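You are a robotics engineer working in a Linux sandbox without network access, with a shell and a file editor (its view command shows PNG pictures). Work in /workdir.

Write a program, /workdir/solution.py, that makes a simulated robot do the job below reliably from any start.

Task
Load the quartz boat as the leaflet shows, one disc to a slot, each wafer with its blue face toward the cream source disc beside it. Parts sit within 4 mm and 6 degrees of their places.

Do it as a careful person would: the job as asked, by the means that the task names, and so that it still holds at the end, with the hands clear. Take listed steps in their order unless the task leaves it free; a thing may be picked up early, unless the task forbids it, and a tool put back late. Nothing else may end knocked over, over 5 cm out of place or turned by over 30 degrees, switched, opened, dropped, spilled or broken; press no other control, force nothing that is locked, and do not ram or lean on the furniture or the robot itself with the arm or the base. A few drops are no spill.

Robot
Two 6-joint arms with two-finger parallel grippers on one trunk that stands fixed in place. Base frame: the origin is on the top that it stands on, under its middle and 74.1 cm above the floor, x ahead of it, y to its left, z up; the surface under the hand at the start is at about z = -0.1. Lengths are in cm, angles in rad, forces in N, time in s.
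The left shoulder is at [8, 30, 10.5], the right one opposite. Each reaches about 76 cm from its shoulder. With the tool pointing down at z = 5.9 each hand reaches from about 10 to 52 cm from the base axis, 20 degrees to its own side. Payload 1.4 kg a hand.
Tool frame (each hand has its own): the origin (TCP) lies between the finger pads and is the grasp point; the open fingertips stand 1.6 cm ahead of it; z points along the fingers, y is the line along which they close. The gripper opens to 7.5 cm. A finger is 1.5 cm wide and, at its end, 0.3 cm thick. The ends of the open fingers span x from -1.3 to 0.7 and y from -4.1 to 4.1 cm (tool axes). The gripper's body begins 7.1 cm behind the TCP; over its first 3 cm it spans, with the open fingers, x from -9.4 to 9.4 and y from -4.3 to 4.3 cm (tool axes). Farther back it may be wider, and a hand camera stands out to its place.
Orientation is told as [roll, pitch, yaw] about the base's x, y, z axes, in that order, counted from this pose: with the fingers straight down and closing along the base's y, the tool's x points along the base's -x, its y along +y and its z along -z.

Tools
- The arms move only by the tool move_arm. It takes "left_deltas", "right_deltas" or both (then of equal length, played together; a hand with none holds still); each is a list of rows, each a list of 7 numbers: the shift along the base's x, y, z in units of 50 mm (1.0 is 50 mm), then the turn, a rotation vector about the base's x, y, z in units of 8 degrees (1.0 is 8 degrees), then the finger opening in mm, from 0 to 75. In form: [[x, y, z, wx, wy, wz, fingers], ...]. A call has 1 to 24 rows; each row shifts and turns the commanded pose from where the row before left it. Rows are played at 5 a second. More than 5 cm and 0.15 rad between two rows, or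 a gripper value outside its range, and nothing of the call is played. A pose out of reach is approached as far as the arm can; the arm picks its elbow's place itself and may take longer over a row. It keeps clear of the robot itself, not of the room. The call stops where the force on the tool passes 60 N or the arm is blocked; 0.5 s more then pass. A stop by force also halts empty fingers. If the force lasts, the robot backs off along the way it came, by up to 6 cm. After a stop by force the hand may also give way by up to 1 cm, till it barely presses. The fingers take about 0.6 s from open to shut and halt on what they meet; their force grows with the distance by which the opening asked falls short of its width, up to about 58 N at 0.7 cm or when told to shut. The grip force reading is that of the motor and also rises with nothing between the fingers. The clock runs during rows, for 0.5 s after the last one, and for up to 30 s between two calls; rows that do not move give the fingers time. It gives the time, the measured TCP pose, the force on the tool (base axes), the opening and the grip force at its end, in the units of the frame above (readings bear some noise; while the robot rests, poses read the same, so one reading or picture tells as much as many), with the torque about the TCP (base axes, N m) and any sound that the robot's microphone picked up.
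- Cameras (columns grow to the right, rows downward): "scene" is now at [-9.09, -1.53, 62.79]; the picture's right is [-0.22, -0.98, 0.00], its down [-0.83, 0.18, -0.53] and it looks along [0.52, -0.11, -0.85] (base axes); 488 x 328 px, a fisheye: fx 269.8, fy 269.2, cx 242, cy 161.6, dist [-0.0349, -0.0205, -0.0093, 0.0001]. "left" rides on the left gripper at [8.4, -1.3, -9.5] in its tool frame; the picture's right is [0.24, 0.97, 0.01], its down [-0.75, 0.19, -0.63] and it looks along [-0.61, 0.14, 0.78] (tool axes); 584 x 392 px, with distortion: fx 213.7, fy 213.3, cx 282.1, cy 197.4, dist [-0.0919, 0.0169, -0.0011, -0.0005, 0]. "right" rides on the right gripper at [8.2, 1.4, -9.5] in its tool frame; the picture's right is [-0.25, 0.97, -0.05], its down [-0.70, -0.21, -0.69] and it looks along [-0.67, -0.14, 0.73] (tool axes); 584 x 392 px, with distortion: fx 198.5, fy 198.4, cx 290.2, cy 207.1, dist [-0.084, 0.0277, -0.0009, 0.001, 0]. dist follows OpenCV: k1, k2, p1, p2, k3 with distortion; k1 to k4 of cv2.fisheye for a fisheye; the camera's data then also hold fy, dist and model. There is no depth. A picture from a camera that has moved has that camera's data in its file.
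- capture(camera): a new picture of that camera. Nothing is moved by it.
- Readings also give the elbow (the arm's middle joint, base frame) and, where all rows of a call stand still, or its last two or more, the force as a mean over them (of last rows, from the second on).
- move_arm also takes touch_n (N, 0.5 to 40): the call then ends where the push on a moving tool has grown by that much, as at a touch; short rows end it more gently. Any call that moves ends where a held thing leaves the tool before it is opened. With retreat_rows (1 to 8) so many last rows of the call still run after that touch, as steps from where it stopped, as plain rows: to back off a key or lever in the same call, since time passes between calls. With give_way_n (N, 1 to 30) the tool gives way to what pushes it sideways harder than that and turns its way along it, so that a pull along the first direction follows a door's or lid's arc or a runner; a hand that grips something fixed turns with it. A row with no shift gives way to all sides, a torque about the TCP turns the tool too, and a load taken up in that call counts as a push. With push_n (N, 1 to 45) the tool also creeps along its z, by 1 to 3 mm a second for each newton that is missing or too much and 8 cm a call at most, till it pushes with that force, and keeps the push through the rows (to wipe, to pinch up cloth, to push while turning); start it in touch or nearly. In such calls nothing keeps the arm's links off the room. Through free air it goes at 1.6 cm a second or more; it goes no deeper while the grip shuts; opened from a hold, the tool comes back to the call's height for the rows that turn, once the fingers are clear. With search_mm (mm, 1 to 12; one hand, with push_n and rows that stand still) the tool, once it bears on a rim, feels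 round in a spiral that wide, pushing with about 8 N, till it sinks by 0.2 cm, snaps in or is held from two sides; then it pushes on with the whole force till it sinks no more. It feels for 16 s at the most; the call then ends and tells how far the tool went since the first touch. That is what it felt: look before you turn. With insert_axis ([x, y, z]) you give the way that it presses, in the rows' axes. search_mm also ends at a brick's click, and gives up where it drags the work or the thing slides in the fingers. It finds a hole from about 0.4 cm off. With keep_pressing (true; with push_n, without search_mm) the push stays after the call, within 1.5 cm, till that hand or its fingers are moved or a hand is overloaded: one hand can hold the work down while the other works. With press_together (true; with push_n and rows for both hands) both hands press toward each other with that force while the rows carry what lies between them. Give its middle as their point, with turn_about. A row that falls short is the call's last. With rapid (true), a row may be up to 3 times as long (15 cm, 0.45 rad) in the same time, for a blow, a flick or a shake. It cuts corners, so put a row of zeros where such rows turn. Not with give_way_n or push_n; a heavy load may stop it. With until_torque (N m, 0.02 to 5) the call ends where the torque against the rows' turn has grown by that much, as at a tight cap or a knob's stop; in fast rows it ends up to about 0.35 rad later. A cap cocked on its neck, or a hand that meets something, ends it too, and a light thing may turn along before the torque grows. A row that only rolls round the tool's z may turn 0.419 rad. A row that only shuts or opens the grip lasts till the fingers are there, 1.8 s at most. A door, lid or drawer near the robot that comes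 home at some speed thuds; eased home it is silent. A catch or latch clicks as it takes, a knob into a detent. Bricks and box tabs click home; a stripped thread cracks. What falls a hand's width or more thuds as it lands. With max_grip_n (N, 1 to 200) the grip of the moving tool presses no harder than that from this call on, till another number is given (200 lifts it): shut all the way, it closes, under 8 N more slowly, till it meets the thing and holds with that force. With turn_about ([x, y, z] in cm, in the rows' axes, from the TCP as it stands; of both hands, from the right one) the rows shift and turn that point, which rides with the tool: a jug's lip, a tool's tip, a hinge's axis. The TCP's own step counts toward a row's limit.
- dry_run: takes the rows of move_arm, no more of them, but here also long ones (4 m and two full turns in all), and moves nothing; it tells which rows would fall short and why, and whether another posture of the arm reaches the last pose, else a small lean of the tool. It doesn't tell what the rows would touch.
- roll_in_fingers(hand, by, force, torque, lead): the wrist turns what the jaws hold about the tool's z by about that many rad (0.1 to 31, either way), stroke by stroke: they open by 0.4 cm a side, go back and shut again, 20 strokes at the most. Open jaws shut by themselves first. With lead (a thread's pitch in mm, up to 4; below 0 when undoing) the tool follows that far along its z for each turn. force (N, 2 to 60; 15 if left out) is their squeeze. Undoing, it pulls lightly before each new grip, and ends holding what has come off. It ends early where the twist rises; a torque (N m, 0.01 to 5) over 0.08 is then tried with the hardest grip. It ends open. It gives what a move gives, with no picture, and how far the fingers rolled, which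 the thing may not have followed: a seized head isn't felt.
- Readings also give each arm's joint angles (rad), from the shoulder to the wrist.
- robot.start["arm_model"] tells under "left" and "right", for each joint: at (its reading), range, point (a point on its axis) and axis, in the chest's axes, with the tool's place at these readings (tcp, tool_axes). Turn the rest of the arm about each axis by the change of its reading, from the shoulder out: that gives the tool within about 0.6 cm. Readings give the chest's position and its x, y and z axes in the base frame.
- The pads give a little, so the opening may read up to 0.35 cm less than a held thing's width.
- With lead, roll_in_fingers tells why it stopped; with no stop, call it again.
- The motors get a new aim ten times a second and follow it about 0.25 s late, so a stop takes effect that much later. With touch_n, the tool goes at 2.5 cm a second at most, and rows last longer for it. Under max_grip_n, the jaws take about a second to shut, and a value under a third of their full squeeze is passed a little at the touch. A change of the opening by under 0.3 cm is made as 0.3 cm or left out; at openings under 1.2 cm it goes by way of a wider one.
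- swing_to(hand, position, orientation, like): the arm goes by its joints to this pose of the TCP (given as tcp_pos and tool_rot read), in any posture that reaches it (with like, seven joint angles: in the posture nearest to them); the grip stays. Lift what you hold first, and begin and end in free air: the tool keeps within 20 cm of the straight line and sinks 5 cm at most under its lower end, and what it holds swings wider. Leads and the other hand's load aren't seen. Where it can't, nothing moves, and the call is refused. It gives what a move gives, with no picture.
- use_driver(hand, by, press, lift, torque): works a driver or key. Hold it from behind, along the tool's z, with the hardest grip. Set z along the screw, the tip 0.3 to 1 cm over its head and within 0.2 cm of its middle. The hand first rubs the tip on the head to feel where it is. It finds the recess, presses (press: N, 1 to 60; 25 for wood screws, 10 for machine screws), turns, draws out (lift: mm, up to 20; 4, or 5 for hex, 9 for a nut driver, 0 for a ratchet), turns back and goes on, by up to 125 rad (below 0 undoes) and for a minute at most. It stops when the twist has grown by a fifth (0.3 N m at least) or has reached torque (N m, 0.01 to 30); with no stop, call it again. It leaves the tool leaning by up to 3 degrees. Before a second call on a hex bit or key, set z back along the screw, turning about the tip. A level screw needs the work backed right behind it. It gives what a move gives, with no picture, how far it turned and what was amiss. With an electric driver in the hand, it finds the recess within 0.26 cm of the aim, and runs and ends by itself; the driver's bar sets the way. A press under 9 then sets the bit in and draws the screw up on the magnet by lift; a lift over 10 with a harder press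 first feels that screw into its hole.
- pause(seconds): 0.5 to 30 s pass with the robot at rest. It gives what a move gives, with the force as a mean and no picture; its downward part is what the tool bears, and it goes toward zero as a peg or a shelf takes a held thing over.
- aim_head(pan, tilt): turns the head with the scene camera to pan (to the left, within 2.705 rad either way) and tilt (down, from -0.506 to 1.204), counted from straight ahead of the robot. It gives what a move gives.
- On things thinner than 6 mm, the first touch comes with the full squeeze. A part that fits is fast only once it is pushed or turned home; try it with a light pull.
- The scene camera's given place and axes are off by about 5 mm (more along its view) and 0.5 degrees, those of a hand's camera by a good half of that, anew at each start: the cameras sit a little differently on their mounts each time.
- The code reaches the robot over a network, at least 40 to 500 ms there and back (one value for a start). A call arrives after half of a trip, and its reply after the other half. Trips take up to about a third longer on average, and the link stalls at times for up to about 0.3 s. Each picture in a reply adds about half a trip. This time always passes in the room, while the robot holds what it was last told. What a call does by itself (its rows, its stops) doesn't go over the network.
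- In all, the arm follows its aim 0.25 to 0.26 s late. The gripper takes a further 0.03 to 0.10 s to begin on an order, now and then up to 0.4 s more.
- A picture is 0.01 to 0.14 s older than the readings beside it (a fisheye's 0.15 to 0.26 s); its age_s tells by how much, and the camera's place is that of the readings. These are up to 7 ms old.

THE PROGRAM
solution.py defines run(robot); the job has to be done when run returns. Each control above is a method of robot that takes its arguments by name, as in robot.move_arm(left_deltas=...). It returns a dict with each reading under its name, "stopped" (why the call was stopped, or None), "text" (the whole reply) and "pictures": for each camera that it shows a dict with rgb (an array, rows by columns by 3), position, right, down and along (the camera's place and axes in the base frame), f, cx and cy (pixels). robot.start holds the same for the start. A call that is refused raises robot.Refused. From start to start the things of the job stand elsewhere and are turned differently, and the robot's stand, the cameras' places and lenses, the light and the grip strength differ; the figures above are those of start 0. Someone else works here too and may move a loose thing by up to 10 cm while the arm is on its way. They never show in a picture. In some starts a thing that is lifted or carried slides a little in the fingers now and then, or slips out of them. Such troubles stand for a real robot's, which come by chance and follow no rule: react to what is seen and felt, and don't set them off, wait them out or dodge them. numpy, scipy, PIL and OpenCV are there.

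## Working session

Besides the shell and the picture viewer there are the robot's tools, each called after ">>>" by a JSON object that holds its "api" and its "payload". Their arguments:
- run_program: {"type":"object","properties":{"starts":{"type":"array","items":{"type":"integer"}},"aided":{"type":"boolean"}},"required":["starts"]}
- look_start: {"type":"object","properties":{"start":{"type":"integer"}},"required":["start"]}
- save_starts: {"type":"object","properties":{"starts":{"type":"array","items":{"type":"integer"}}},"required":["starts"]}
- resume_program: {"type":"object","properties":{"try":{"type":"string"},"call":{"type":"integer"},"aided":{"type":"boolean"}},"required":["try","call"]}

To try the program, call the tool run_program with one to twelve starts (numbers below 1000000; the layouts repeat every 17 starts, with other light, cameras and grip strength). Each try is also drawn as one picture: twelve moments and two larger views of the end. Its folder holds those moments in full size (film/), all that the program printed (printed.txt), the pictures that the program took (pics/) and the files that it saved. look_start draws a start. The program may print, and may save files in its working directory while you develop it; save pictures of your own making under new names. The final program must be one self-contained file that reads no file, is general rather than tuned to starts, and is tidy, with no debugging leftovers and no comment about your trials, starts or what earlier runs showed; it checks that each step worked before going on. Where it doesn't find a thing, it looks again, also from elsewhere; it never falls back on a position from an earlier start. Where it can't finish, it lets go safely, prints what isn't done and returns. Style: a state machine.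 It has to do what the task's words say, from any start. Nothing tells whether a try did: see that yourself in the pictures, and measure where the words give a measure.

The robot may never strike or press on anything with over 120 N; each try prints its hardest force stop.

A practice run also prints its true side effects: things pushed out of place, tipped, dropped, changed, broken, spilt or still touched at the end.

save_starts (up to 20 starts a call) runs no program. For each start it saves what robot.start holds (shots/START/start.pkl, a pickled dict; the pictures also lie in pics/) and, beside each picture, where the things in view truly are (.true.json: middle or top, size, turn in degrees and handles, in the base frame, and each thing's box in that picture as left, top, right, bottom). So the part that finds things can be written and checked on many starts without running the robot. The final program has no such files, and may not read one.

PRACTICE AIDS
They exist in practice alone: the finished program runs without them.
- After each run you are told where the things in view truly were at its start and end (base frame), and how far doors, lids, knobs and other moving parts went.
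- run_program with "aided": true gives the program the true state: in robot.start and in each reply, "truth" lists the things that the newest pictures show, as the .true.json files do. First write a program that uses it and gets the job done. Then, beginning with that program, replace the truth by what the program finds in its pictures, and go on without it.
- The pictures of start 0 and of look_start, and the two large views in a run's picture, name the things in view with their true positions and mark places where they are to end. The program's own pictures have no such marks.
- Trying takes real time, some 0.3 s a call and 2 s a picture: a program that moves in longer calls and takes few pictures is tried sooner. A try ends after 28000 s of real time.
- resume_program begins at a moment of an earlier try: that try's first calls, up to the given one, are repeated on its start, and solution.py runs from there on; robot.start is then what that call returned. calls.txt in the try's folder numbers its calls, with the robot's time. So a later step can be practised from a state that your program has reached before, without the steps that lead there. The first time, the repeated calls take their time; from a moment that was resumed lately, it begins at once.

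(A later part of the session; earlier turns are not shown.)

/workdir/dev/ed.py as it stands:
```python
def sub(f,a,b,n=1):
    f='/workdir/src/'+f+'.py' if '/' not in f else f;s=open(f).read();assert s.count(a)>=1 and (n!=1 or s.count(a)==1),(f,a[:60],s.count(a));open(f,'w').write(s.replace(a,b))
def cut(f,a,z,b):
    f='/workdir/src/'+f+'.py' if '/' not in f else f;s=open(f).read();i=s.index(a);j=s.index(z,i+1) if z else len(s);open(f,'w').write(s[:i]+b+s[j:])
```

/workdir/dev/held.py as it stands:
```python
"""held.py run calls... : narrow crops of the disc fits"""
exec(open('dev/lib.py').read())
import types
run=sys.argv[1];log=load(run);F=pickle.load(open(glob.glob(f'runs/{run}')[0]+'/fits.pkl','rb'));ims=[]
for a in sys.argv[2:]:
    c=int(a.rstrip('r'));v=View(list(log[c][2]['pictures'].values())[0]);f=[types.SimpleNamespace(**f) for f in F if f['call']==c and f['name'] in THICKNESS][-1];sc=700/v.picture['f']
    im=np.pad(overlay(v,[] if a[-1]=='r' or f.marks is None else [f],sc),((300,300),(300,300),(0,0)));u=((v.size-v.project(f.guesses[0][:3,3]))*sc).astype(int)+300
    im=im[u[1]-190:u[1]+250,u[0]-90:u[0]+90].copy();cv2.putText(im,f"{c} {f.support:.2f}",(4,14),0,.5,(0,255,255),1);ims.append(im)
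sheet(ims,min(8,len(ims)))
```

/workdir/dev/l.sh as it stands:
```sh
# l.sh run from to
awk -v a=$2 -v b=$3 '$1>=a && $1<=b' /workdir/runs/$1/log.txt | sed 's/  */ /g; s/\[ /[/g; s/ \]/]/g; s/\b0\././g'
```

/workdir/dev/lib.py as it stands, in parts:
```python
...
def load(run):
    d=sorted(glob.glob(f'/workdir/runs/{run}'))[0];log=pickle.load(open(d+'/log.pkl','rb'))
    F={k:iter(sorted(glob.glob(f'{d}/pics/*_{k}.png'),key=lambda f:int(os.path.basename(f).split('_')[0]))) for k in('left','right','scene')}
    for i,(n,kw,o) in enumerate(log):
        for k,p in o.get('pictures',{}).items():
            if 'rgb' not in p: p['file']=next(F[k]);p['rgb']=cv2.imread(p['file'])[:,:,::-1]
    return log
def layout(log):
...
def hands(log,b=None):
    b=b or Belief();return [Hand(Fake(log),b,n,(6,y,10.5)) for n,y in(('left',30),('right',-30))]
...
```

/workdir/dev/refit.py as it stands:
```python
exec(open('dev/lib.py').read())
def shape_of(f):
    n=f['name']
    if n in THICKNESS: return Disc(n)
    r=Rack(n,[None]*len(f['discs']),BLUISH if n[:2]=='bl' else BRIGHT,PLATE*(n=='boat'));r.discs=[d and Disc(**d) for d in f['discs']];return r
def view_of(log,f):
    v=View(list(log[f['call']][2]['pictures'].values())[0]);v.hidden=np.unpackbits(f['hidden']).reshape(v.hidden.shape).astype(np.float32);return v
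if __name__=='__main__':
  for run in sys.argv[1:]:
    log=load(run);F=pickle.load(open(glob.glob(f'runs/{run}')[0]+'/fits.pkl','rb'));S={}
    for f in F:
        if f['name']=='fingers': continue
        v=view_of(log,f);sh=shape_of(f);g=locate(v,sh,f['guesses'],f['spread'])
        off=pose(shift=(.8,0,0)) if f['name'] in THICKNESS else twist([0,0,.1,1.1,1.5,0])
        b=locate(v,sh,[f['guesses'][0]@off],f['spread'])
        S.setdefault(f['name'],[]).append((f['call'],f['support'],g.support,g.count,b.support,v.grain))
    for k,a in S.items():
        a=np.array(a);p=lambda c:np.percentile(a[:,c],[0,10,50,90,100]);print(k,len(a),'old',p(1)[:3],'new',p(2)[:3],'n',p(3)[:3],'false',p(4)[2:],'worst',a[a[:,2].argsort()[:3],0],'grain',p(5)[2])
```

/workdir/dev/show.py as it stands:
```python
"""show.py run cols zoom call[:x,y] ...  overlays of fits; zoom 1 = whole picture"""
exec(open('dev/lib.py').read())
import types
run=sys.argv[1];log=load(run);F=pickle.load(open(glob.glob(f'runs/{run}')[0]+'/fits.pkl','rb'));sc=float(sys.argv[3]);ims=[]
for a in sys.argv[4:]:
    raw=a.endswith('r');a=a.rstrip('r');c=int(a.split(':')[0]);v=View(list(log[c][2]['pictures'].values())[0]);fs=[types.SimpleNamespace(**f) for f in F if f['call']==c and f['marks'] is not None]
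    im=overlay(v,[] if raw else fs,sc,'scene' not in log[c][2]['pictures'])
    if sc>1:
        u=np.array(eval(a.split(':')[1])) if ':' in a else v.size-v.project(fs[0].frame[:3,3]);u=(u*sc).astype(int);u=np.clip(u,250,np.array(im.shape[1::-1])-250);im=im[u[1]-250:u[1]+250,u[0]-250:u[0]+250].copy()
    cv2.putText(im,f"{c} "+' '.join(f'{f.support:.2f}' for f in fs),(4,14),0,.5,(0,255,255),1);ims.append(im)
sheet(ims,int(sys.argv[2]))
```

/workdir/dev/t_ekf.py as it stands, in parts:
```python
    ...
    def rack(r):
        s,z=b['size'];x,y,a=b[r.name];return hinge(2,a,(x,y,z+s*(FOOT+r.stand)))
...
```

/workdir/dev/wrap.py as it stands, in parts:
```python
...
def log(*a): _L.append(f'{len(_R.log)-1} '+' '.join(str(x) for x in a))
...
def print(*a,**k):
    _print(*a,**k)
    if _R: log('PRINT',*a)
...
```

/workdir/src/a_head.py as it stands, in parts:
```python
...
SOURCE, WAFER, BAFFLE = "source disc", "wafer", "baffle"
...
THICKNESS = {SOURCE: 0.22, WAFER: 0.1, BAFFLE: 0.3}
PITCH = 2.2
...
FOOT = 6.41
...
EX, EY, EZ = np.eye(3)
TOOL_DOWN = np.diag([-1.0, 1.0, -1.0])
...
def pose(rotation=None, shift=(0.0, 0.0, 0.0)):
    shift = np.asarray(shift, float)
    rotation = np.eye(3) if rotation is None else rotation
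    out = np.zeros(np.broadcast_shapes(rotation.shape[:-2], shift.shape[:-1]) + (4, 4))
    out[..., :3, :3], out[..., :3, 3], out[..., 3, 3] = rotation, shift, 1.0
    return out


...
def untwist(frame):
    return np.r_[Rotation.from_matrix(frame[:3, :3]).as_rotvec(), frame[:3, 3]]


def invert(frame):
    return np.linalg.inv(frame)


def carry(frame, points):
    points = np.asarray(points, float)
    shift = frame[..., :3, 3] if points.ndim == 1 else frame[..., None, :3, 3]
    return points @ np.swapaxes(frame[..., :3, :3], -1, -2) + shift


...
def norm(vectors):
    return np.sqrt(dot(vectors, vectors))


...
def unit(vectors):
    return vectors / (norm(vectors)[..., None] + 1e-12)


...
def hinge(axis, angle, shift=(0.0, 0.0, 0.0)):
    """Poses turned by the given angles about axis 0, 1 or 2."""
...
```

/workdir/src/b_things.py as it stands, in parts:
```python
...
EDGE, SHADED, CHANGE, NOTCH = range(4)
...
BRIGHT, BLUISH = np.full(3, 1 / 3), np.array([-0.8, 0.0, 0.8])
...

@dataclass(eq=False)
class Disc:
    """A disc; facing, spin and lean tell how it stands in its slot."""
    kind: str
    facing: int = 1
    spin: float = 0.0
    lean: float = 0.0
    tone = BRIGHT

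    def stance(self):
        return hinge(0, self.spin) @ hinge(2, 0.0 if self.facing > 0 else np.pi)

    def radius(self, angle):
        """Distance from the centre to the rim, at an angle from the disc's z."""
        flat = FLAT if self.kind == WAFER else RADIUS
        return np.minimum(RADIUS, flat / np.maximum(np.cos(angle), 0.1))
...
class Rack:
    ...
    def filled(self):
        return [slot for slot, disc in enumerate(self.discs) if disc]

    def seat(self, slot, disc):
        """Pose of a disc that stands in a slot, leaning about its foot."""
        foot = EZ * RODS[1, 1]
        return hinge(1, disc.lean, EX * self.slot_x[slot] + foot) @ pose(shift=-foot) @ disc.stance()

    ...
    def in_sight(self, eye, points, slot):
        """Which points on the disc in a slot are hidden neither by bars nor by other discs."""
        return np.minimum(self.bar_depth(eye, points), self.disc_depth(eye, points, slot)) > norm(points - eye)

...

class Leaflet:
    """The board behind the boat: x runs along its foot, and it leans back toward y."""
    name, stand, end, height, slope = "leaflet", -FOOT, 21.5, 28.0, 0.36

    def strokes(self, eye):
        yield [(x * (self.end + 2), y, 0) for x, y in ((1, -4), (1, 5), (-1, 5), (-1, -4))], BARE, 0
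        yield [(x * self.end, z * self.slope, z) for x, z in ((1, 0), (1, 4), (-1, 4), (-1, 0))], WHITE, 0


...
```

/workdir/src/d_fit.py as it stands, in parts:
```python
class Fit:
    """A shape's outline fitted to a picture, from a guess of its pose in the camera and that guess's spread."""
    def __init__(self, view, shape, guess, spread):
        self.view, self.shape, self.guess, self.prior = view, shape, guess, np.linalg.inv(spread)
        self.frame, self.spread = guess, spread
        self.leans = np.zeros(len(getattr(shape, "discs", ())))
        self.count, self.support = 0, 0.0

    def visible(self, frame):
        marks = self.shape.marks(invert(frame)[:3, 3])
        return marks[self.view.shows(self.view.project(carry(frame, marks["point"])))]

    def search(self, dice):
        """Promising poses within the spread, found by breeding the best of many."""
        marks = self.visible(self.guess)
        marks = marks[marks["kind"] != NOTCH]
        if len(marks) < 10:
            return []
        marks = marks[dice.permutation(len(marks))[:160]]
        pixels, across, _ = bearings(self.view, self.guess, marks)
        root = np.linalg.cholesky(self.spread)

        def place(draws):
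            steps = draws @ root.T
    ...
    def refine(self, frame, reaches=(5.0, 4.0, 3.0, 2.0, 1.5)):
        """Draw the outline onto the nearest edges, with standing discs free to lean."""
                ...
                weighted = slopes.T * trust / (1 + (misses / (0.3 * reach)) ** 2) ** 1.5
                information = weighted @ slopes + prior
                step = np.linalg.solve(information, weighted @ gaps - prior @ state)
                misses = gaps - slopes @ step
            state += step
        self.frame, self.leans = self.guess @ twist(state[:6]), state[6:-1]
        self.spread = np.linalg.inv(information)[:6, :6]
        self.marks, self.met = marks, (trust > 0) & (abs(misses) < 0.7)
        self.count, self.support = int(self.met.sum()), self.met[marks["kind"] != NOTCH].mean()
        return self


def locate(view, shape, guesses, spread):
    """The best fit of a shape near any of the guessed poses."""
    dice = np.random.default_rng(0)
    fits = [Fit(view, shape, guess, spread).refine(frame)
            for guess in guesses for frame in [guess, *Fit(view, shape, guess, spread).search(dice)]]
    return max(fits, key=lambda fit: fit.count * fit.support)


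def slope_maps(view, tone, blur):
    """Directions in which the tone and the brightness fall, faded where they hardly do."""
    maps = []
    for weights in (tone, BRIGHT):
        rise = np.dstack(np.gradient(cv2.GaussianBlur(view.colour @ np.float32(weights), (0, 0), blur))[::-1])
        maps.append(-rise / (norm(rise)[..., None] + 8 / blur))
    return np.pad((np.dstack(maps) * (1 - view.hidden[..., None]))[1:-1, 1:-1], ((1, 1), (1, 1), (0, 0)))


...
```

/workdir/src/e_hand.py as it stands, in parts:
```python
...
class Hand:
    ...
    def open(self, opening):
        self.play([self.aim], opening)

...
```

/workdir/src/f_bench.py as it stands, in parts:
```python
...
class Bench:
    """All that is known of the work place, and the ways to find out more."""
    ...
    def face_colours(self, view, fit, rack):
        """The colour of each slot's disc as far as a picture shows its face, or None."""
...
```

```bash
cd /workdir && n=$(grep "== PLACE" runs/009_start11/log.txt | tail -1 | cut -d' ' -f1); sh dev/l.sh 009_start11 $n 300 | cut -c1-130 | head -70; echo; n=$(grep "== PLACE" runs/009_start14/log.txt | tail -1 | cut -d' ' -f1); sh dev/l.sh 009_start14 $n 300 | cut -c1-130 | head -50
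```

```text
257 fit wafer 74 .89 chi .5 [. -.02 .19 .01 .02 .02] sd [.72 .14 .11 .02 .13 .12]
257 grip [. -.07 .06 -.09 -.01 -.09] w .02 40.6
257 == CARRY
257 grip [. -.07 .06 -.09 -.01 -.09] w .02 40.6
257 == PLACE right 65 ('white cassette', 1) -> 9
261 fit wafer 69 .80 chi 2.4 [.28 .04 .39 -.02 .06 -.1] sd [.77 .18 .13 .02 .13 .12]
261 fit boat 171 .96 chi .9 [-.04 -.11 -.08 .11 .01 -.04] sd [.1 .09 .07 .01 .02 .03]
262 r off [.06 1.5] [.02 -.38 .25 .74 -.05 1.29] F [.7, 1.5, .7]
263 r off [.12 .18] [-.15 .16 -.13 .16 -.11 .06] F [.8, -.2, .8]
264 r off [.08 .05] [-.16 .03 -. -.03 -.07 -.04] F [2.3, 2.8, 1.4]
265 fit wafer 60 .70 chi 1.2 [.18 -.24 -.04 -. .06 -.04] sd [.81 .15 .14 .02 .13 .11]
265 fit boat 223 .88 chi 1.8 [-.08 -.01 .16 -.08 -.15 .02] sd [.08 .06 .06 .01 .01 .01]
265 r off [.03 .12] [-.19 -.07 -.29 -.01 .01 -.12] F [2.3, 2.8, 1.4]
265 r off [.03 .8] [-.19 -.07 -.29 .51 .01 .61] F [2.3, 2.8, 1.4]
266 r off [.02 .09] [.19 .02 -.16 .09 .01 .03] F [-.1, .3, 1.1]
267 fit wafer 55 .65 chi 1.0 [-.03 -.29 -.33 . . .03] sd [.84 .15 .14 .02 .13 .11]
267 fit boat 227 .88 chi 1.2 [-.06 -.02 -.17 .03 .03 -.] sd [.08 .06 .06 .01 .01 .01]
267 r off [.06 .11] [.29 .08 -.38 .09 -.03 .06] F [-.1, .3, 1.1]
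267 r off [.06 .63] [.29 .08 -.38 .39 -.03 .49] F [-.1, .3, 1.1]
268 r off [.07 .32] [.18 .34 -.27 .3 -.05 -.04] F [3.6, 3.8, 2.6]
269 r off [.16 .27] [.22 .61 -.02 .22 -.15 -.12] F [.5, 1.0, .3]
270 r off [.12 .26] [.09 .67 -.33 .22 -.1 -.06] F [1.0, -.2, .0]
272 fit wafer 53 .63 chi .8 [-. -.14 -.25 .01 .01 .01] sd [.88 .16 .13 .02 .13 .12]
272 fit boat 233 .92 chi 2.4 [-.07 .03 .28 -.17 -.19 -.01] sd [.07 .06 .06 .01 .01 .01]
272 r off [.09 .35] [-.16 .64 -.68 .33 .05 -.03] F [1.5, .0, .3]
273 r off [.08 .3] [.25 .42 -.11 .28 -.07 .05] F [-.8, -3.1, .5]
274 r off [.08 .27] [.17 .23 -.08 .25 -.07 .1] F [1.7, -.3, 1.3]
275 r off [.1 .26] [.19 .22 -.06 .23 -.09 .11] F [1.1, -.7, 1.2]
277 fit wafer 54 .64 chi .4 [-.04 -.03 -. -. .01 .03] sd [.92 .15 .14 .02 .13 .11]
277 fit boat 239 .94 chi 2.0 [-.17 .01 .22 -.12 -.17 -.05] sd [.07 .06 .06 .01 .01 .01]
277 r off [.03 .36] [.11 .64 -.36 .34 -.01 -.03] F [3.1, 1.1, 1.8]
278 r off [.07 .32] [.18 .72 -.26 .29 -.06 .] F [1.3, .1, 1.4]
279 r off [.13 .25] [-.03 .45 .04 .23 -.13 -.04] F [.7, .0, .3]
280 r off [.13 .21] [.14 .54 .04 .19 -.12 .04] F [3.8, 1.3, 1.6]
282 fit wafer 54 .64 chi .4 [-.05 -.03 -.06 .01 -. .02] sd [.95 .16 .14 .02 .13 .12]
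282 fit boat 235 .92 chi 2.9 [-.09 .13 .18 -.13 -.2 -.01] sd [.07 .06 .06 .01 .01 .01]
282 r off [.02 .35] [.04 .59 -.18 .33 .01 -.03] F [2.4, 1.4, 1.6]
283 r off [.05 .25] [.1 .44 -.14 .24 -.04 .01] F [2.8, .9, 1.3]
284 r off [.12 .16] [-.02 .12 -.11 .16 -.12 .03] F [1.5, .5, .7]
285 r off [.13 .15] [.08 .1 -.08 .12 -.12 .07] F [3.4, .7, 2.0]
287 fit wafer 54 .64 chi .4 [-.05 .05 .07 . -. .03] sd [.98 .15 .13 .02 .13 .11]
287 fit boat 190 .73 chi 4.1 [-.16 .09 .21 -.16 -.29 -.02] sd [.09 .07 .06 .01 .02 .02]
287 r off [.03 .34] [-.15 .44 -.2 .32 .01 -.03] F [3.0, 1.8, 2.8]
288 r off [.08 .27] [.21 .67 -.03 .24 -.07 -.01] F [2.0, -2.1, .0]
289 r off [.12 .21] [.19 .52 -.18 .2 -.1 -.] F [2.5, -.5, 1.2]
290 r off [.15 .14] [.21 .3 .04 .13 -.13 .02] F [2.1, -.1, 1.0]
292 fit wafer 53 .62 chi .4 [.06 -.04 -.05 .01 .03 -.] sd [1.02 .15 .14 .02 .13 .11]
292 fit boat 192 .74 chi 3.8 [-.23 . .25 -.14 -.31 -.07] sd [.09 .07 .06 .01 .02 .02]
292 r off [.04 .31] [-.1 .36 -.35 .3 .01 -.03] F [1.5, -1.9, -.6]
292 PRINT PLACE: the right hand does not line up
292 cpu 34.324115852

244 fit wafer 61 .75 chi .7 [-. .28 -.04 -.02 -.02 -.04] sd [.72 .14 .12 .02 .11 .14]
244 grip [.04 .11 . .14 -. .1] w .03 28.8
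244 == CARRY
244 grip [.04 .11 . .14 -. .1] w .03 28.8
244 == PLACE right 67 ('white cassette', 1) -> 9
248 fit wafer 78 .94 chi .7 [.06 -.1 .09 -. .05 .03] sd [.76 .12 .12 .02 .11 .14]
248 fit boat 139 .95 chi .6 [-.07 -.09 .01 .04 -.02 -.05] sd [.1 .09 .1 .01 .03 .03]
249 r off [.07 1.63] [.05 .09 -.44 .68 .04 1.48] F [.3, .7, 1.6]
250 r off [.05 .08] [.1 -.21 .12 -.06 -.04 .04] F [.8, .7, 1.0]
251 fit wafer 65 .79 chi 2.7 [-.19 .18 -.56 .03 -.07 .02] sd [.8 .15 .13 .02 .11 .14]
251 fit boat 192 .86 chi .8 [-.12 .01 .06 -.04 -.05 -.04] sd [.09 .08 .06 .01 .01 .02]
251 r off [.02 .08] [-.05 .08 -.23 .06 -.01 .06] F [.8, .7, 1.0]
251 r off [.02 .98] [-.05 .08 -.23 .44 -.01 .87] F [.8, .7, 1.0]
252 r off [.03 .16] [-.21 -.03 .34 .11 -. -.12] F [-2.4, -2.2, -.1]
253 r off [.04 .14] [-.14 -.26 .14 .04 -.03 -.12] F [1.1, 1.0, -.8]
254 fit wafer 56 .69 chi 2.1 [-.23 .19 -.2 .03 -.08 .03] sd [.84 .16 .13 .02 .11 .14]
254 fit boat 188 .85 chi .6 [-.01 .04 .03 -.04 -.02 .] sd [.08 .08 .06 .01 .01 .02]
254 r off [.02 .18] [-.24 -.02 .05 .13 .01 -.13] F [1.1, 1.0, -.8]
254 r off [.02 .49] [-.24 -.02 .05 .34 .01 .35] F [1.1, 1.0, -.8]
255 r off [.06 .18] [.04 .54 -.18 .12 .05 .1] F [.8, .5, .9]
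256 r off [.07 .11] [.03 .48 -.16 .09 -.05 .04] F [-1.5, .0, -.4]
257 fit wafer 61 .76 chi 1.2 [-.1 .17 -.15 .01 -.04 .01] sd [.88 .15 .14 .02 .11 .14]
257 fit boat 180 .83 chi .8 [-.06 -.01 -.04 -.01 -.04 -.02] sd [.09 .08 .06 .01 .01 .02]
257 r off [.06 .19] [-.03 .64 -.2 .17 -.05 .03] F [-1.5, .0, -.4]
258 r off [.03 .15] [.01 .08 .24 .14 -.01 -.04] F [-1.2, .2, -.7]
259 r off [.1 .11] [.12 .07 .35 .11 -.08 -.01] F [1.5, .4, .3]
260 fit wafer 58 .73 chi .9 [-.03 .15 -.13 .01 -.02 -.01] sd [.91 .15 .14 .02 .11 .14]
260 fit boat 185 .84 chi 1.0 [-.07 .03 -.01 -.02 -.05 .] sd [.09 .08 .06 .01 .01 .02]
260 r off [.08 .17] [.03 .16 .31 .16 -.06 -.04] F [1.5, .4, .3]
261 r off [.06 .1] [-.2 .04 -.24 .1 -.04 -.03] F [1.0, .1, .2]
262 fit wafer 60 .75 chi .7 [-.01 .09 -.01 .01 -.01 -.01] sd [.95 .15 .14 .02 .11 .14]
262 fit boat 183 .84 chi 1.6 [-.07 .01 -.13 -.01 -.05 -.01] sd [.09 .08 .06 .01 .01 .02]
262 r off [.05 .17] [-.19 .13 -.16 .16 -.04 -.05] F [1.0, .1, .2]
263 r off [.05 .15] [-.07 .21 -.17 .14 -.04 -.] F [1.6, .4, .2]
264 r off [.03 .13] [.31 .29 -.28 .09 .01 .07] F [-3.5, -.1, .1]
265 r off [.04 .1] [.2 .26 .08 .07 -.03 .06] F [.3, .7, 1.0]
266 fit wafer 62 .77 chi .8 [-.11 .04 -.04 .01 -.04 .01] sd [.98 .14 .13 .02 .11 .14]
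266 fit boat 190 .86 chi 1.7 [-.15 -.01 -.15 .02 -.08 -.04] sd [.09 .08 .06 .01 .01 .02]
266 r off [.07 .23] [.24 .53 .14 .2 -.05 .05] F [.3, .7, 1.0]
267 r off [.07 .16] [.19 .26 .02 .14 -.06 -.03] F [1.2, .4, .2]
268 r off [.05 .13] [.16 .23 -.04 .12 -.04 -.03] F [1.1, .4, .8]
269 r off [.04 .1] [.23 .2 -.16 .09 -.02 -.02] F [3.0, 1.2, 1.2]
270 fit wafer 60 .74 chi .6 [.01 .1 . .01 -. -.01] sd [1.01 .15 .13 .02 .11 .14]
270 fit boat 183 .82 chi 2.0 [-.14 .07 -.14 .01 -.09 -.03] sd [.09 .08 .06 .01 .01 .02]
270 r off [.04 .21] [.21 .35 -.04 .19 -.03 -.04] F [3.0, 1.2, 1.2]
270 PRINT PLACE: the right hand does not line up
270 cpu 32.789505100999996
```

```bash
cd /workdir && export OMP_NUM_THREADS=1 OPENBLAS_NUM_THREADS=1; cat > dev/t_held.py <<'E'
"""believed held-disc centre in the boat frame against the truth, at the look 1.5 cm above the seat"""
exec(open('dev/lib.py').read())
for run in sys.argv[1:]:
    d=glob.glob(f'runs/{run}')[0];log=pickle.load(open(d+'/log.pkl','rb'));F=pickle.load(open(d+'/fits.pkl','rb'));L=layout(log);s=L['s'];by={}
    for f in F: by.setdefault(f['call'],{})[f['name']]=f
    out=[];last=-9
    for c,fs in by.items():
        k=[n for n in fs if n in THICKNESS]
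        if not k or 'boat' not in fs: continue
        rel=invert(fs['boat']['frame'])@fs[k[0]]['frame'];p=carry(rel,(0,0,-.135*(k[0]==WAFER)))*s
        if not .3<rel[2,3]<2 : continue
        T=log[c][2]['truth'];b=[t for t in T if t['name']=='quartz boat']
        if not b: continue
        b=b[0];y=np.radians(b['yaw']);B=hinge(2,y,(b['centre'][0]-1.62*s*np.cos(y),b['centre'][1]-1.62*s*np.sin(y),b['foot_top_z'][0]+FOOT*s))
        q=min((carry(invert(B),t['centre']) for t in T),key=lambda q:norm(q-p))
        cam=invert(fs['boat']['frame'])[:3,3]-rel[:3,3]
        if c-last>8: print(run,c,k[0][:5],list(log[c][2]['pictures'])[0][0],'true-believed',q-p,'cam dir',unit(cam)[1:],'camx',round(cam[0],2),'sup',round(fs[k[0]]['support'],2))
        last=c
E
python dev/t_held.py 009_start{9,10,11,14,15} | sed 's/  */ /g; s/\[ /[/g; s/ \]/]/g; s/\b0\././g; s/009_start//'; rm -f tmp/a.png; python dev/held.py 009_start11 257 257r 261 261r 265 265r 272 272r
```

```text
9 81 sourc r true-believed [.03 -.1 .07] cam dir [-.79 .59] camx -2.56 sup .93
9 116 sourc r true-believed [-.05 -.01 .01] cam dir [-.84 .53] camx -2.51 sup .92
9 150 sourc r true-believed [-.04 -.13 .08] cam dir [-.84 .52] camx -2.75 sup .83
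9 189 wafer l true-believed [.01 -.08 -.12] cam dir [-.82 .57] camx 1.38 sup .66
9 227 wafer l true-believed [.02 -.12 -.03] cam dir [-.9 .43] camx 1.3 sup .76
9 269 wafer r true-believed [-.05 -. -.05] cam dir [-.88 .45] camx -2.57 sup .91
9 300 wafer r true-believed [-.02 . -.12] cam dir [-.46 .87] camx -2.41 sup .93
9 329 wafer r true-believed [-.07 -.07 -.03] cam dir [-.47 .87] camx -2.42 sup .92
9 362 wafer r true-believed [-. -. -.09] cam dir [-.54 .83] camx -2.47 sup .92
9 391 baffl r true-believed [.02 -.08 .05] cam dir [-.84 .53] camx -2.46 sup .89
9 422 baffl r true-believed [-.01 -.05 .02] cam dir [-.78 .6] camx -2.54 sup .95
10 86 sourc l true-believed [-.04 .04 -.04] cam dir [-.84 .53] camx 1.42 sup .82
10 123 sourc l true-believed [-.01 -.03 -.05] cam dir [-.84 .53] camx 1.27 sup .82
10 154 sourc l true-believed [.02 -.08 -.03] cam dir [-.73 .68] camx 1.38 sup .89
10 204 wafer r true-believed [-. -.06 -.17] cam dir [-.42 .9] camx 1.13 sup .84
10 240 wafer l true-believed [-.08 -.09 -.11] cam dir [-.85 .53] camx 1.29 sup .75
10 270 wafer l true-believed [.01 -.02 -.22] cam dir [-.85 .52] camx 1.29 sup .73
10 300 wafer l true-believed [-. .17 -.16] cam dir [-.85 .53] camx 1.23 sup .77
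10 364 wafer l true-believed [-.03 . .06] cam dir [-.74 .67] camx 1.24 sup .78
10 418 wafer r true-believed [-.02 .08 -.09] cam dir [-.43 .9] camx 1.36 sup .74
10 455 baffl l true-believed [-.03 -.15 -.02] cam dir [-.79 .61] camx 1.29 sup .78
10 490 baffl l true-believed [-.03 .05 -.1] cam dir [-.85 .53] camx 1.34 sup .78
11 78 sourc r true-believed [-. -.2 -.3] cam dir [-.8 .58] camx -1.8 sup .79
11 116 sourc r true-believed [-.09 -.06 .01] cam dir [-.85 .51] camx -1.8 sup .97
11 158 sourc r true-believed [-.06 -.04 .06] cam dir [-.8 .59] camx -1.83 sup .94
11 212 wafer r true-believed [-.06 -.16 .16] cam dir [-.9 .42] camx -1.84 sup .8
11 265 wafer r true-believed [-.05 -.47 -.04] cam dir [-.9 .42] camx -2.0 sup .7
14 80 sourc r true-believed [-.03 .02 .01] cam dir [-.81 .58] camx -1.88 sup .88
14 108 sourc r true-believed [.05 -.01 .09] cam dir [-.81 .58] camx -1.91 sup .89
14 137 sourc r true-believed [-.06 -.17 .12] cam dir [-.86 .51] camx -1.85 sup .92
14 170 wafer l true-believed [-.03 -.05 .03] cam dir [-.92 .38] camx 2.02 sup .9
14 251 wafer r true-believed [.03 -.23 .22] cam dir [-.81 .58] camx -1.82 sup .79
15 81 sourc r true-believed [-.04 -.11 -.19] cam dir [-.81 .57] camx -1.37 sup .87
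15 126 sourc r true-believed [-.05 -.06 -.11] cam dir [-.82 .57] camx -1.41 sup .9
15 158 sourc r true-believed [-.05 -.02 .05] cam dir [-.82 .57] camx -1.31 sup .94
15 237 wafer l true-believed [.04 .13 -.15] cam dir [-.28 .96] camx -1.16 sup .86
15 279 wafer l true-believed [-.03 -.01 -.05] cam dir [-.75 .66] camx 1.37 sup .67
15 357 wafer l true-believed [-.08 .24 -.17] cam dir [-.85 .52] camx 1.35 sup .78
15 422 wafer l true-believed [.03 .04 -.03] cam dir [-.35 .93] camx -1.45 sup .83
15 465 wafer l true-believed [-.09 -.05 -.17] cam dir [-.86 .51] camx 1.46 sup .78
15 503 wafer l true-believed [-.07 -.07 -.1] cam dir [-.93 .36] camx 1.45 sup .78
15 535 baffl r true-believed [-.13 -.34 .2] cam dir [-.77 .64] camx -1.39 sup .84
15 575 baffl r true-believed [-.07 -.2 .03] cam dir [-.87 .49] camx -1.36 sup .94
```

View /workdir/tmp/a.png

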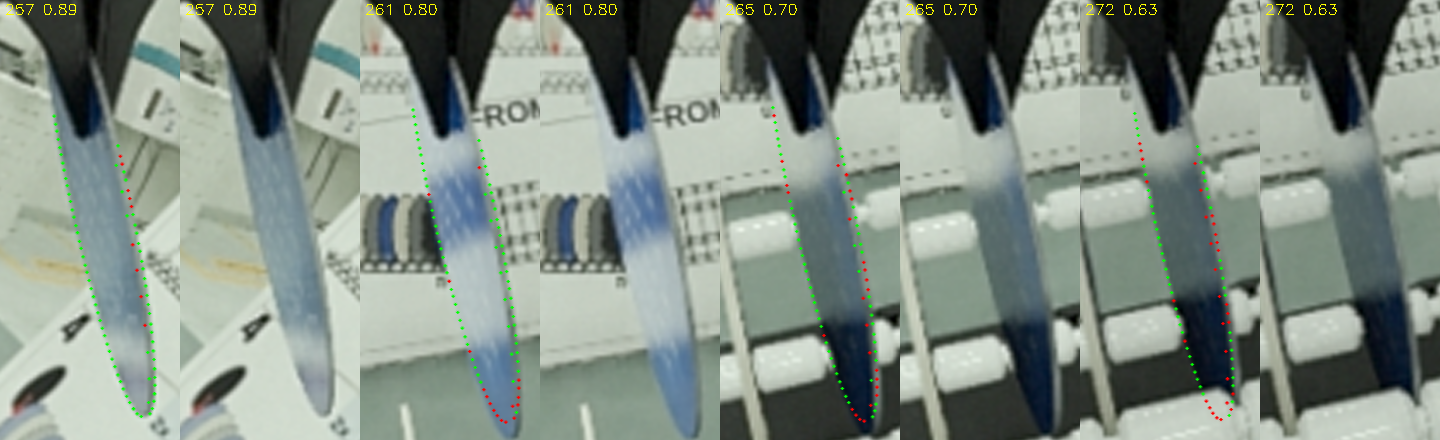

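```bash
cd /workdir && export OMP_NUM_THREADS=1 OPENBLAS_NUM_THREADS=1; python - <<'E'
exec(open('dev/lib.py').read())
log=load('009_start11')
for c in range(250,266):
    n,kw,o=log[c];R=Rotation.from_euler('xyz',o['right_tool_rot']).as_matrix()@TOOL_DOWN
    w=[t for t in o.get('truth',[]) if t['name']=='device wafer' and t['centre'][2]>7]
    print(c,n,[(k,len(v)) for k,v in kw.items() if 'deltas' in k] or kw,o['clock'],'g',-R[2],o['right_width'],o['right_grasp_force'],[(t['centre'],t['size'],t['yaw'],t['tilt'],t['foot_top_z']) for t in w] if n=='capture' else '')
print(log[260][2]['text'][:900])
E
cat > dev/t_slip.py <<'E'
__name__='x';exec(open('dev/refit.py').read())
for run in sys.argv[1:]:
    log=load(run);F=pickle.load(open(glob.glob(f'runs/{run}')[0]+'/fits.pkl','rb'));H={h.name:h for h in hands(log)};out=[];last=-9;lc=None
    for f in F:
        if f['name'] not in THICKNESS: continue
        o=log[f['call']][2];cam=list(o['pictures'])[0]
        if o[cam+'_width']>.6: continue
        v=view_of(log,f);sp=np.diag(np.square([.01,.008,.008,.06,.4,.4]));g=locate(v,shape_of(f),f['guesses'],sp)
        p=(H[cam].bracket@g.frame)[:3,3];e=H[cam].bracket[:3,3];d=p-e
        ang=np.arctan2(d[0],d[2])+np.arcsin(5/np.hypot(d[0],d[2]))
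        if f['call']-last>12 or cam!=lc: out.append(f'\n {f["call"]} {f["name"][:3]} {cam[0]}:');a0=ang
        out.append(f'{(ang-a0)*155:.0f}');last=f['call'];lc=cam
    print(run,' '.join(out))
E
(python dev/t_slip.py 009_start{9,10,11} > tmp/s1.txt &  python dev/t_slip.py 009_start{14,15,16,12} > tmp/s2.txt; wait); cat tmp/s1.txt tmp/s2.txt | sed 's/-0/0/g' | tr '\n' '|' | sed 's/009_/\n/g'
```

```text
250 move_arm [('right_deltas', 1)] 431.5 g [0.63 0.56 0.54] 2.62 0.0 
251 move_arm [('right_deltas', 1)] 432.4 g [0.63 0.56 0.54] 2.62 0.1 Traceback (most recent call last):
  File "<stdin>", line 4, in <module>
KeyError: 'right_tool_rot'
Traceback (most recent call last):
  File "/workdir/dev/t_slip.py", line 7, in <module>
    if o[cam+'_width']>.6: continue
       ~^^^^^^^^^^^^^^
KeyError: 'right_width'
Traceback (most recent call last):
  File "/workdir/dev/t_slip.py", line 7, in <module>
    if o[cam+'_width']>.6: continue
       ~^^^^^^^^^^^^^^
KeyError: 'right_width'
```

```bash
cd /workdir && export OMP_NUM_THREADS=1 OPENBLAS_NUM_THREADS=1; python - <<'E'
exec(open('dev/lib.py').read())
log=load('009_start11')
for c in range(252,266):
    n,kw,o=log[c]
    if n=='capture': print(c,[(t['centre'],t['size'],t['yaw'],t['tilt'],t['foot_top_z']) for t in o.get('truth',[]) if t['name']=='device wafer' and t['centre'][2]>7]);continue
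    R=Rotation.from_euler('xyz',o['right_tool_rot']).as_matrix()@TOOL_DOWN
    print(c,[(k,len(v)) for k,v in kw.items() if 'deltas' in k] or kw,o['clock'],'g',-R[2],o['right_width'],o['right_grasp_force'])
print(log[260][2]['text'][:300],list(log[261][2]))
E
sed -i "s/if o\[cam+'_width'\]/if log[f['call']-1][2][cam+'_width']/" dev/t_slip.py
(python dev/t_slip.py 009_start{9,10,11} > tmp/s1.txt &  python dev/t_slip.py 009_start{14,15,16,12} > tmp/s2.txt; wait); cat tmp/s1.txt tmp/s2.txt | sed 's/-0/0/g' | tr '\n' '|' | sed 's/009_/\n/g'
```

```text
252 [([36.9, -8.1, 22.8], [9.6, 9.4, 0.1], -115.0, 125, [18.2, 27.3])]
253 [('right_deltas', 3)] 435.2 g [0.63 0.56 0.54] 0.02 40.6
254 [([36.9, -8.1, 22.8], [9.6, 9.4, 0.1], -114.0, 126, [18.3, 27.3])]
255 [('left_deltas', 1)] 436.6 g [0.63 0.56 0.54] 0.02 40.0
256 [('left_deltas', 7)] 438.6 g [0.63 0.56 0.54] 0.02 40.2
257 [([36.9, -8.1, 22.8], [9.6, 9.4, 0.1], -114.0, 126, [18.3, 27.3])]
258 [('left_deltas', 24)] 444.4 g [0.63 0.56 0.54] 0.02 40.2
259 [('left_deltas', 3)] 445.6 g [0.63 0.56 0.54] 0.02 39.8
260 [('right_deltas', 20)] 450.4 g [ 0.59 -0.05  0.8 ] 0.01 39.3
261 [([34.4, -12.6, 18.1], [9.6, 9.4, 0.1], -175.0, 90, [13.0, 23.1])]
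262 [('right_deltas', 12)] 454.0 g [ 0.59 -0.05  0.8 ] 0.01 39.4
263 [('right_deltas', 4)] 455.4 g [ 0.6  -0.05  0.8 ] 0.01 39.7
264 [('right_deltas', 1)] 456.3 g [ 0.6  -0.05  0.8 ] 0.01 40.0
265 [([34.6, -12.7, 7.6], [9.6, 9.4, 0.1], -176.0, 90, [2.6, 12.6])]
clock: 450.4
left_tcp_pos: [33.99, 29.67, 47.03]
left_tool_rot: [-2.977, -1.236, 2.953]
left_wrist_force: [0.5, -1.1, 0.3]
left_ft_torque: [-0.02, 0.05, -0.02]
left_width: 2.57
left_grasp_force: 0.0
left_joint angles: [-0.014, -0.796, 0.0, 1.998, 0.038, 1.543, 0.066]
left_elbow: [-10.91, 29.69, 29.0 ['stopped', 'text', 'taken', 'truth', 'pictures']

start9 | 71 sou r: 0 0 0 0 0 0 0 0 | 106 sou r: 0 0 0 0 0 0 0 0 | 138 sou r: 0 0 0 2 0 0 0 0 0 | 179 waf l: 0 2 2 2 0 -1 2 -1 | 215 waf l: 0 0 -1 -1 -1 -3 -1 -3 | 258 waf r: 0 0 0 0 0 0 0 | 290 waf r: 0 -1 -1 0 -1 -1 -1 | 319 waf r: 0 0 -1 0 0 -1 -1 | 351 waf r: 0 0 -1 -1 -1 -1 -1 | 382 baf r: 0 0 0 0 1 0 0 | 411 baf r: 0 -1 -1 -1 -1 -2 -1|
start10 | 74 sou l: 0 0 0 0 0 0 -1 -1 | 113 sou l: 0 0 0 0 0 0 0 | 143 sou l: 0 0 0 0 0 0 1 | 173 waf l: 0 -4 -3 -3 | 191 waf r: 0 -2 -5 -4 -4 -6 -7 | 231 waf l: 0 1 1 1 -1 -2 -1 | 261 waf l: 0 0 2 2 0 0 0 0 | 291 waf l: 0 2 3 3 1 0 0 | 323 waf l: 0 0 0 1 | 340 waf r: 0 0 -1 | 354 waf l: 0 -3 -2 -2 -2 -3 | 384 waf l: 0 -4 -4 -4 | 405 waf r: 0 -3 -3 -2 -3 -4 | 444 baf l: 0 0 0 0 0 0 0 | 480 baf l: 0 0 0 0 0 1 -1|
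start11 | 68 sou r: 0 0 0 0 4 4 5 4 4 | 106 sou r: 0 0 0 0 0 0 3 3 3 | 149 sou r: 0 0 0 0 0 0 0 0 | 185 waf l: 0 0 1 0 | 201 waf r: 0 0 0 -1 -3 2 | 236 waf l: 0 0 0 0 | 254 waf r: 0 0 5 4 1 2 1 1 1 2|
start14 | 71 sou r: 0 -1 -1 -1 -1 -1 -1 | 99 sou r: 0 -1 -1 -1 -1 -1 -1 | 126 sou r: 0 0 0 0 0 0 1 | 159 waf l: 0 -1 -3 -4 -4 -4 -3 -6 | 199 waf l: 0 0 0 1 | 214 waf r: 0 0 0 | 228 waf l: 0 0 0 | 241 waf r: 0 0 0 -2 0 1 1 1 -2 -2|
start15 | 70 sou r: 0 1 2 5 5 5 5 5 5 | 115 sou r: 0 1 1 5 4 4 4 4 | 149 sou r: 0 0 0 0 0 0 1 | 181 waf l: 0 -1 -1 0 | 198 waf r: 0 0 -1 | 223 waf l: 0 1 0 -1 -1 -1 -1 -1 | 268 waf l: 0 0 0 0 0 -3 -2 0 | 306 waf l: 0 0 0 0 | 322 waf r: 0 0 1 | 347 waf l: 0 -3 -3 -3 -2 -3 -2 | 378 waf l: 0 2 3 4 | 392 waf r: 0 0 1 | 411 waf l: 0 -1 -1 -2 -2 -2 -2 | 453 waf l: 0 4 2 2 0 0 -1 -2 | 492 waf l: 0 -1 -2 -1 -3 -4 -5 | 526 baf r: 0 1 0 0 0 0 0 0 | 563 baf r: 0 1 0 1 1 0 0|
start16 | 70 sou r: 0 0 0 -1 0 -1 -1 | 104 sou r: 0 -1 -1 -1 -1 -1 -1 | 135 sou r: 0 0 0 0 0 0 0 | 165 waf l: 0 -1 -1 -2 | 178 waf r: 0 0 0|
start12 | 79 sou l: 0 2 2 2 3 2 2 | 108 sou r: 0 -1 -1 -1|
```

```bash
cd /workdir && export OMP_NUM_THREADS=1 OPENBLAS_NUM_THREADS=1; cat > dev/spin.py <<'E'
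"""true spin of upright wafers that are off their start height, per capture"""
exec(open('dev/lib.py').read())
def spin(t):
    a,b=t['size'][:2];h=t['foot_top_z'][1]-t['foot_top_z'][0];x=np.radians(np.arange(-2,40,.1));return np.degrees(x[abs(b*np.cos(x)+a*np.sin(x)-h).argmin()])
for run in sys.argv[1:]:
    log=pickle.load(open(glob.glob(f'runs/{run}')[0]+'/log.pkl','rb'));out=[];last=0
    z0=min(t['centre'][2] for t in log[0][2]['truth'] if t['name']=='device wafer')
    for c,(n,kw,o) in enumerate(log):
        if n!='capture': continue
        for t in o['truth']:
            if t['name']=='device wafer' and t['centre'][2]>z0+1.15 and abs(t['tilt']-90)<2:
                out.append((f'| {c}: ' if c-last>12 else '')+f'{spin(t):.0f}');last=c
        T=o['truth']
    print(run,' '.join(out),'END',[round(float(spin(t))) for t in T if t['name']=='device wafer'])
E
python dev/spin.py 009_start{9,10,11,14,15,16} | sed 's/-0/0/g'; rm -f tmp/a.png; grep -n "fit boat" runs/009_start10/log.txt | tail -2; c=$(grep "fit boat" runs/009_start10/log.txt | tail -2 | cut -d' ' -f1 | tr '\n' ' '); set -- $c; python dev/show.py 009_start10 3 2.5 ${1}r ${2}r $2
```

```text
009_start9 | 181: 1 14 30 0 0 0 | 217: 1 0 30 0 1 0 | 260: 0 30 15 1 0 | 292: 1 30 30 0 0 | 321: 1 30 30 0 0 | 353: 0 29 30 0 0 END [1, 0, 0, 0, 1, 0]
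009_start10 | 175: 1 0 | 199: 3 2 2 2 | 233: 1 1 1 0 0 | 263: 0 0 0 1 1 1 | 293: 1 0 1 1 1 | 360: 16 1 1 | 413: 16 1 1 END [3, 3, 1, 0, 1, 1]
009_start11 | 187: 0 0 | 208: 1 1 1 | 238: 0 1 | 261: 4 4 4 END [1, 1, 1, 1, 4, 1]
009_start14 | 161: 0 1 15 1 1 1 | 201: 1 1 | 248: 16 1 1 2 1 END [0, 0, 0, 0, 1, 1]
009_start15 | 183: 0 30 | 231: 16 1 1 1 1 | 270: 1 14 30 1 1 1 | 308: 0 15 | 354: 30 1 1 1 | 380: 1 14 | 418: 14 1 0 0 0 | 455: 1 15 30 0 0 0 | 494: 1 1 30 1 0 END [1, 1, 0, 1, 4, 1]
009_start16 | 167: 1 1 | 185: 1 END [1, 1, 1, 1, 1, 1]
646:501   fit boat 234 0.85 chi 1.4 [ 0.05 -0.19 -0.12  0.17  0.02  0.04] sd [0.11 0.1  0.08 0.02 0.02 0.03]
647:504   fit boat 253 0.82 chi 1.5 [-0.12 -0.14  0.27  0.   -0.2  -0.12] sd [0.15 0.11 0.08 0.02 0.02 0.04]
```

View /workdir/tmp/a.png

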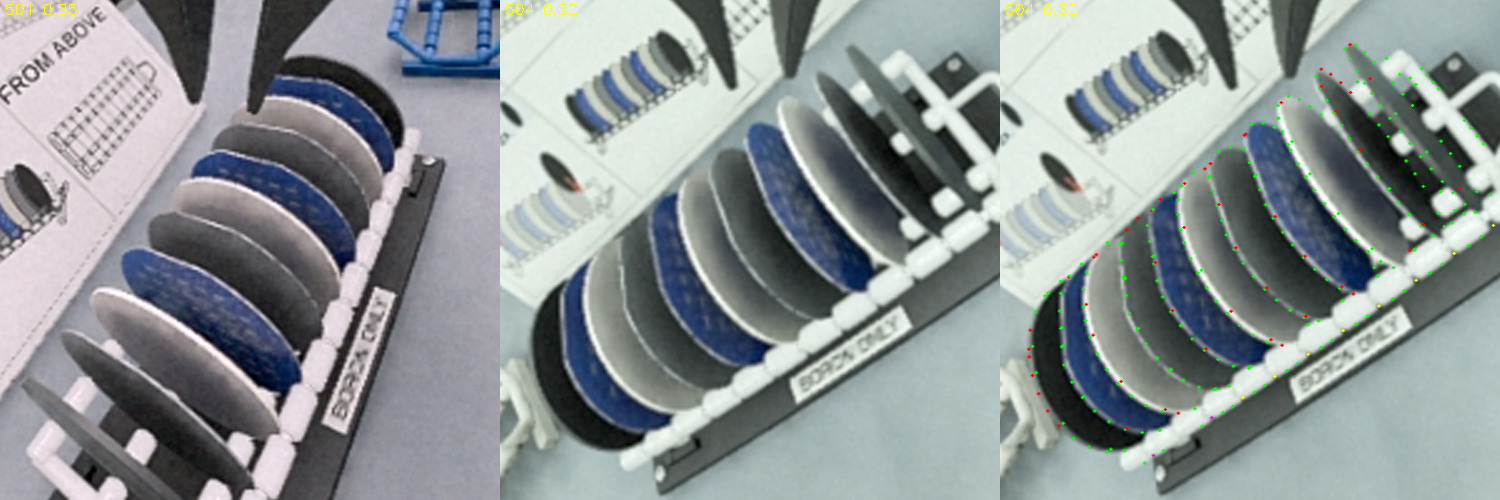

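```bash
cd /workdir && export OMP_NUM_THREADS=1 OPENBLAS_NUM_THREADS=1; cp -r src tmp/src_009; python - <<'E'
exec(open('dev/ed.py').read())
sub('d_fit','self.count, self.support = 0, 0.0','self.count, self.support, self.merit = 0, 0.0, -np.inf')
sub('d_fit','''self.met[marks["kind"] != NOTCH].mean()
''','''self.met[marks["kind"] != NOTCH].mean()
        self.merit = self.count * self.support - state[:6] @ self.prior @ state[:6]
''')
sub('d_fit','''    def search(self, dice):
        """Promising poses within the spread, found by breeding the best of many."""
        marks = self.visible(self.guess)
''','''    def search(self):
        """Promising poses within the spread, found by breeding the best of many."""
        dice, marks = np.random.default_rng(0), self.visible(self.guess)
''')
cut('d_fit','def locate(','def slope_maps','''def locate(view, shape, guess, spread):
    """The best fit of a shape near a guessed pose."""
    def best_from(frames):
        return max((Fit(view, shape, guess, spread).refine(frame) for frame in frames), key=lambda fit: fit.merit)

    best = best_from([guess, *Fit(view, shape, guess, spread).search()])
    if isinstance(shape, Rack) and spread[3, 3] > 0.3 ** 2:
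        best = best_from([best.frame @ pose(shift=slots * PITCH * EX) for slots in (0, -1, 1)])
    return best


''')
sub('b_things','''class Leaflet:''','''@dataclass
class DiscAtRack:
    """A disc with its pose in a rack, which may hide part of it."""
    disc: Disc
    rack: Rack
    frame: np.ndarray
    slot: int = None
    tone = BRIGHT

    def marks(self, eye):
        marks = self.disc.marks(eye)
        return marks[self.rack.in_sight(carry(self.frame, eye), carry(self.frame, marks["point"]), self.slot)]


class Leaflet:''')
E
cat > dev/t_exam.py <<'E'
__name__='x';exec(open('dev/refit.py').read())
for run in sys.argv[1:]:
    d=glob.glob(f'runs/{run}')[0];log=load(run);F=pickle.load(open(d+'/fits.pkl','rb'));txt=[l.split() for l in open(d+'/log.txt') if ' == ' in l]
    at={l[2]:int(l[0]) for l in txt[::-1]};print(run)
    for f in F:
        c=f['call']
        if f['name']=='fingers' or not(at['IDENTIFY']-5<c<=at['CHOOSE'] or c>at.get('INSPECT',1e9)): continue
        v=view_of(log,f);r=shape_of(f);S=[];P=[]
        for k,dc in enumerate(r.discs):
            dc=dc or Disc(SOURCE);seat=r.seat(k,dc)
            g=locate(v,DiscAtRack(dc,r,seat,k),f['frame']@seat,np.diag(np.square([.08,.02,.015,.1,.04,.04])));S.append(int(g.support*100));e=untwist(invert(f['frame']@seat)@g.frame)
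            if dc.kind==WAFER: P.append(f'{np.degrees(e[0]):.0f}~{np.degrees(g.spread[0,0]**.5):.0f}')
        fit=Fit(v,r,f['frame'],np.eye(6));w=np.percentile(v.colour.mean(2),90);b=unit(invert(f['frame'])[:3,3])[0]
        col=['-' if x is None else f'{100*x.mean()/w:.0f}/{100*(x[2]-x[0])/(x[2]+x[0]+20):.0f}' for x in Bench.face_colours(None,v,fit,r)] if abs(b)>.3 and r.filled() else []
        print(' ',c,f['name'][:4],f'{b:.1f}',*S,'|',*P,'|',*col)
E
python dev/t_exam.py 009_start{9,10,15,30}
```

```text
009_start9
  40 boat 0.4 44 23 15 36 16 21 23 12 23 11 14 | |
  43 boat 0.3 18 11 20 20 17 19 14 22 17 35 23 | |
  46 blue -0.1 96 91 83 77 96 | |
  48 blue -0.6 94 96 76 76 78 | | 91/-6 67/-13 16/-10 5/-3 48/-12
  51 blue 0.6 75 86 80 80 97 | | 64/-12 52/-12 6/-4 15/-9 93/-5
  54 whit 0.0 78 82 82 74 81 67 | -1~2 -1~3 -1~4 0~5 -1~4 -1~3 |
  58 whit -0.6 78 79 88 87 91 96 | 0~1 0~1 1~1 1~1 0~1 0~2 | 48/-0 19/3 19/3 19/4 18/4 18/5
  61 whit 0.6 100 96 96 88 79 85 | -0~1 -0~1 0~1 -0~1 0~1 -0~1 | 16/73 16/72 16/74 16/72 17/70 47/50
  435 boat -0.6 80 80 80 79 90 76 95 97 78 97 88 | -1~2 -1~2 -1~2 -0~2 -0~2 0~2 | 18/-1 20/-1 49/-3 19/43 20/-1 48/-3 18/48 22/-1 48/-4 18/44 7/1
  438 boat 0.6 80 88 82 97 93 90 86 79 94 76 88 | 1~2 -1~2 0~1 0~2 0~2 1~2 | 6/-1 21/43 49/-8 25/-4 23/50 59/-7 28/-3 29/37 60/-6 24/-4 25/-2
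009_start10
  39 boat 0.6 12 21 19 21 33 23 20 16 27 24 27 | |
  41 boat 0.4 16 12 18 21 18 21 23 20 25 17 32 | |
  45 blue 0.0 77 100 93 98 83 | |
  48 blue -0.6 73 94 95 80 72 | | 16/10 51/-8 68/-10 65/-10 15/-9
  51 blue 0.6 68 80 81 93 78 | | 12/-5 65/-8 65/-9 48/-7 16/11
  54 whit 0.1 76 79 83 91 80 78 | -1~2 -1~3 -1~4 0~5 -1~4 0~3 |
  56 whit -0.6 83 75 83 93 93 96 | -0~1 0~1 0~1 -0~1 -0~1 -0~1 | 60/1 25/7 25/7 27/8 25/7 24/7
  59 whit 0.6 100 98 91 90 78 89 | -0~1 0~1 -0~1 0~1 -0~1 0~1 | 14/60 15/64 17/65 17/66 18/63 50/47
  501 boat -0.5 94 79 92 75 73 94 90 100 80 100 79 | -1~3 0~2 -0~2 -2~2 -1~2 0~2 | - - 68/-4 30/33 26/1 55/-4 20/46 25/1 51/-4 19/51 6/-1
  504 boat 0.5 76 91 78 76 78 88 87 73 86 84 89 | 0~1 2~2 0~2 -2~2 0~2 0~3 | 6/5 19/47 51/-1 22/4 22/42 48/-0 24/3 31/34 66/-1 - -
009_start15
  42 boat 0.1 0 11 15 23 22 24 40 24 29 26 41 | |
  46 blue -0.0 74 95 94 96 82 | |
  48 blue -0.6 72 94 83 78 80 | | 19/8 57/-6 74/-6 70/-7 17/-5
  51 blue 0.6 80 71 95 92 75 | | 15/-7 70/-6 70/-6 55/-6 25/4
  54 whit 0.0 79 78 73 84 78 84 | -0~2 -1~3 -0~4 0~5 -1~4 -1~3 |
  56 whit -0.6 78 75 87 85 88 96 | -0~1 0~1 -0~1 -0~1 -0~1 0~1 | 58/-1 28/5 28/6 25/6 22/5 22/5
  60 whit 0.6 100 93 89 87 78 81 | 0~1 -0~1 0~1 0~1 -0~1 -1~1 | 19/62 18/61 18/60 17/60 18/59 43/48
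  588 boat -0.5 82 78 71 70 81 72 85 100 72 91 81 | -2~4 -1~2 -0~2 0~2 -1~2 0~2 | - - 55/-3 29/30 27/-0 61/-4 23/45 27/0 54/-4 18/42 8/-1
  591 boat 0.4 76 95 69 98 81 74 80 73 85 82 95 | -3~1 -1~2 -0~2 1~2 -0~2 2~3 | 6/4 19/45 54/-3 25/2 22/41 57/-2 26/2 31/29 65/-2 - -
009_start30
  37 boat 0.6 52 21 28 28 36 24 18 16 19 26 19 | |
  39 boat 0.6 30 22 16 17 28 26 18 24 20 26 16 | |
  43 blue -0.0 77 93 100 96 83 | |
  45 blue -0.6 80 95 94 92 81 | | 19/10 53/-7 69/-8 67/-8 16/-7
  48 blue 0.6 72 90 95 96 77 | | 14/-6 69/-8 70/-7 56/-7 22/6
  51 whit 0.0 78 65 79 76 77 78 | -1~2 0~3 -0~4 0~5 -1~4 -1~3 |
  53 whit -0.6 79 76 81 90 90 88 | -0~1 -1~1 0~1 0~1 0~1 0~2 | 63/-1 30/7 27/8 29/6 28/6 28/4
  58 whit 0.6 100 93 94 90 79 88 | -1~1 1~1 0~1 0~1 0~1 0~1 | 15/73 16/74 16/74 16/72 17/73 45/52
```

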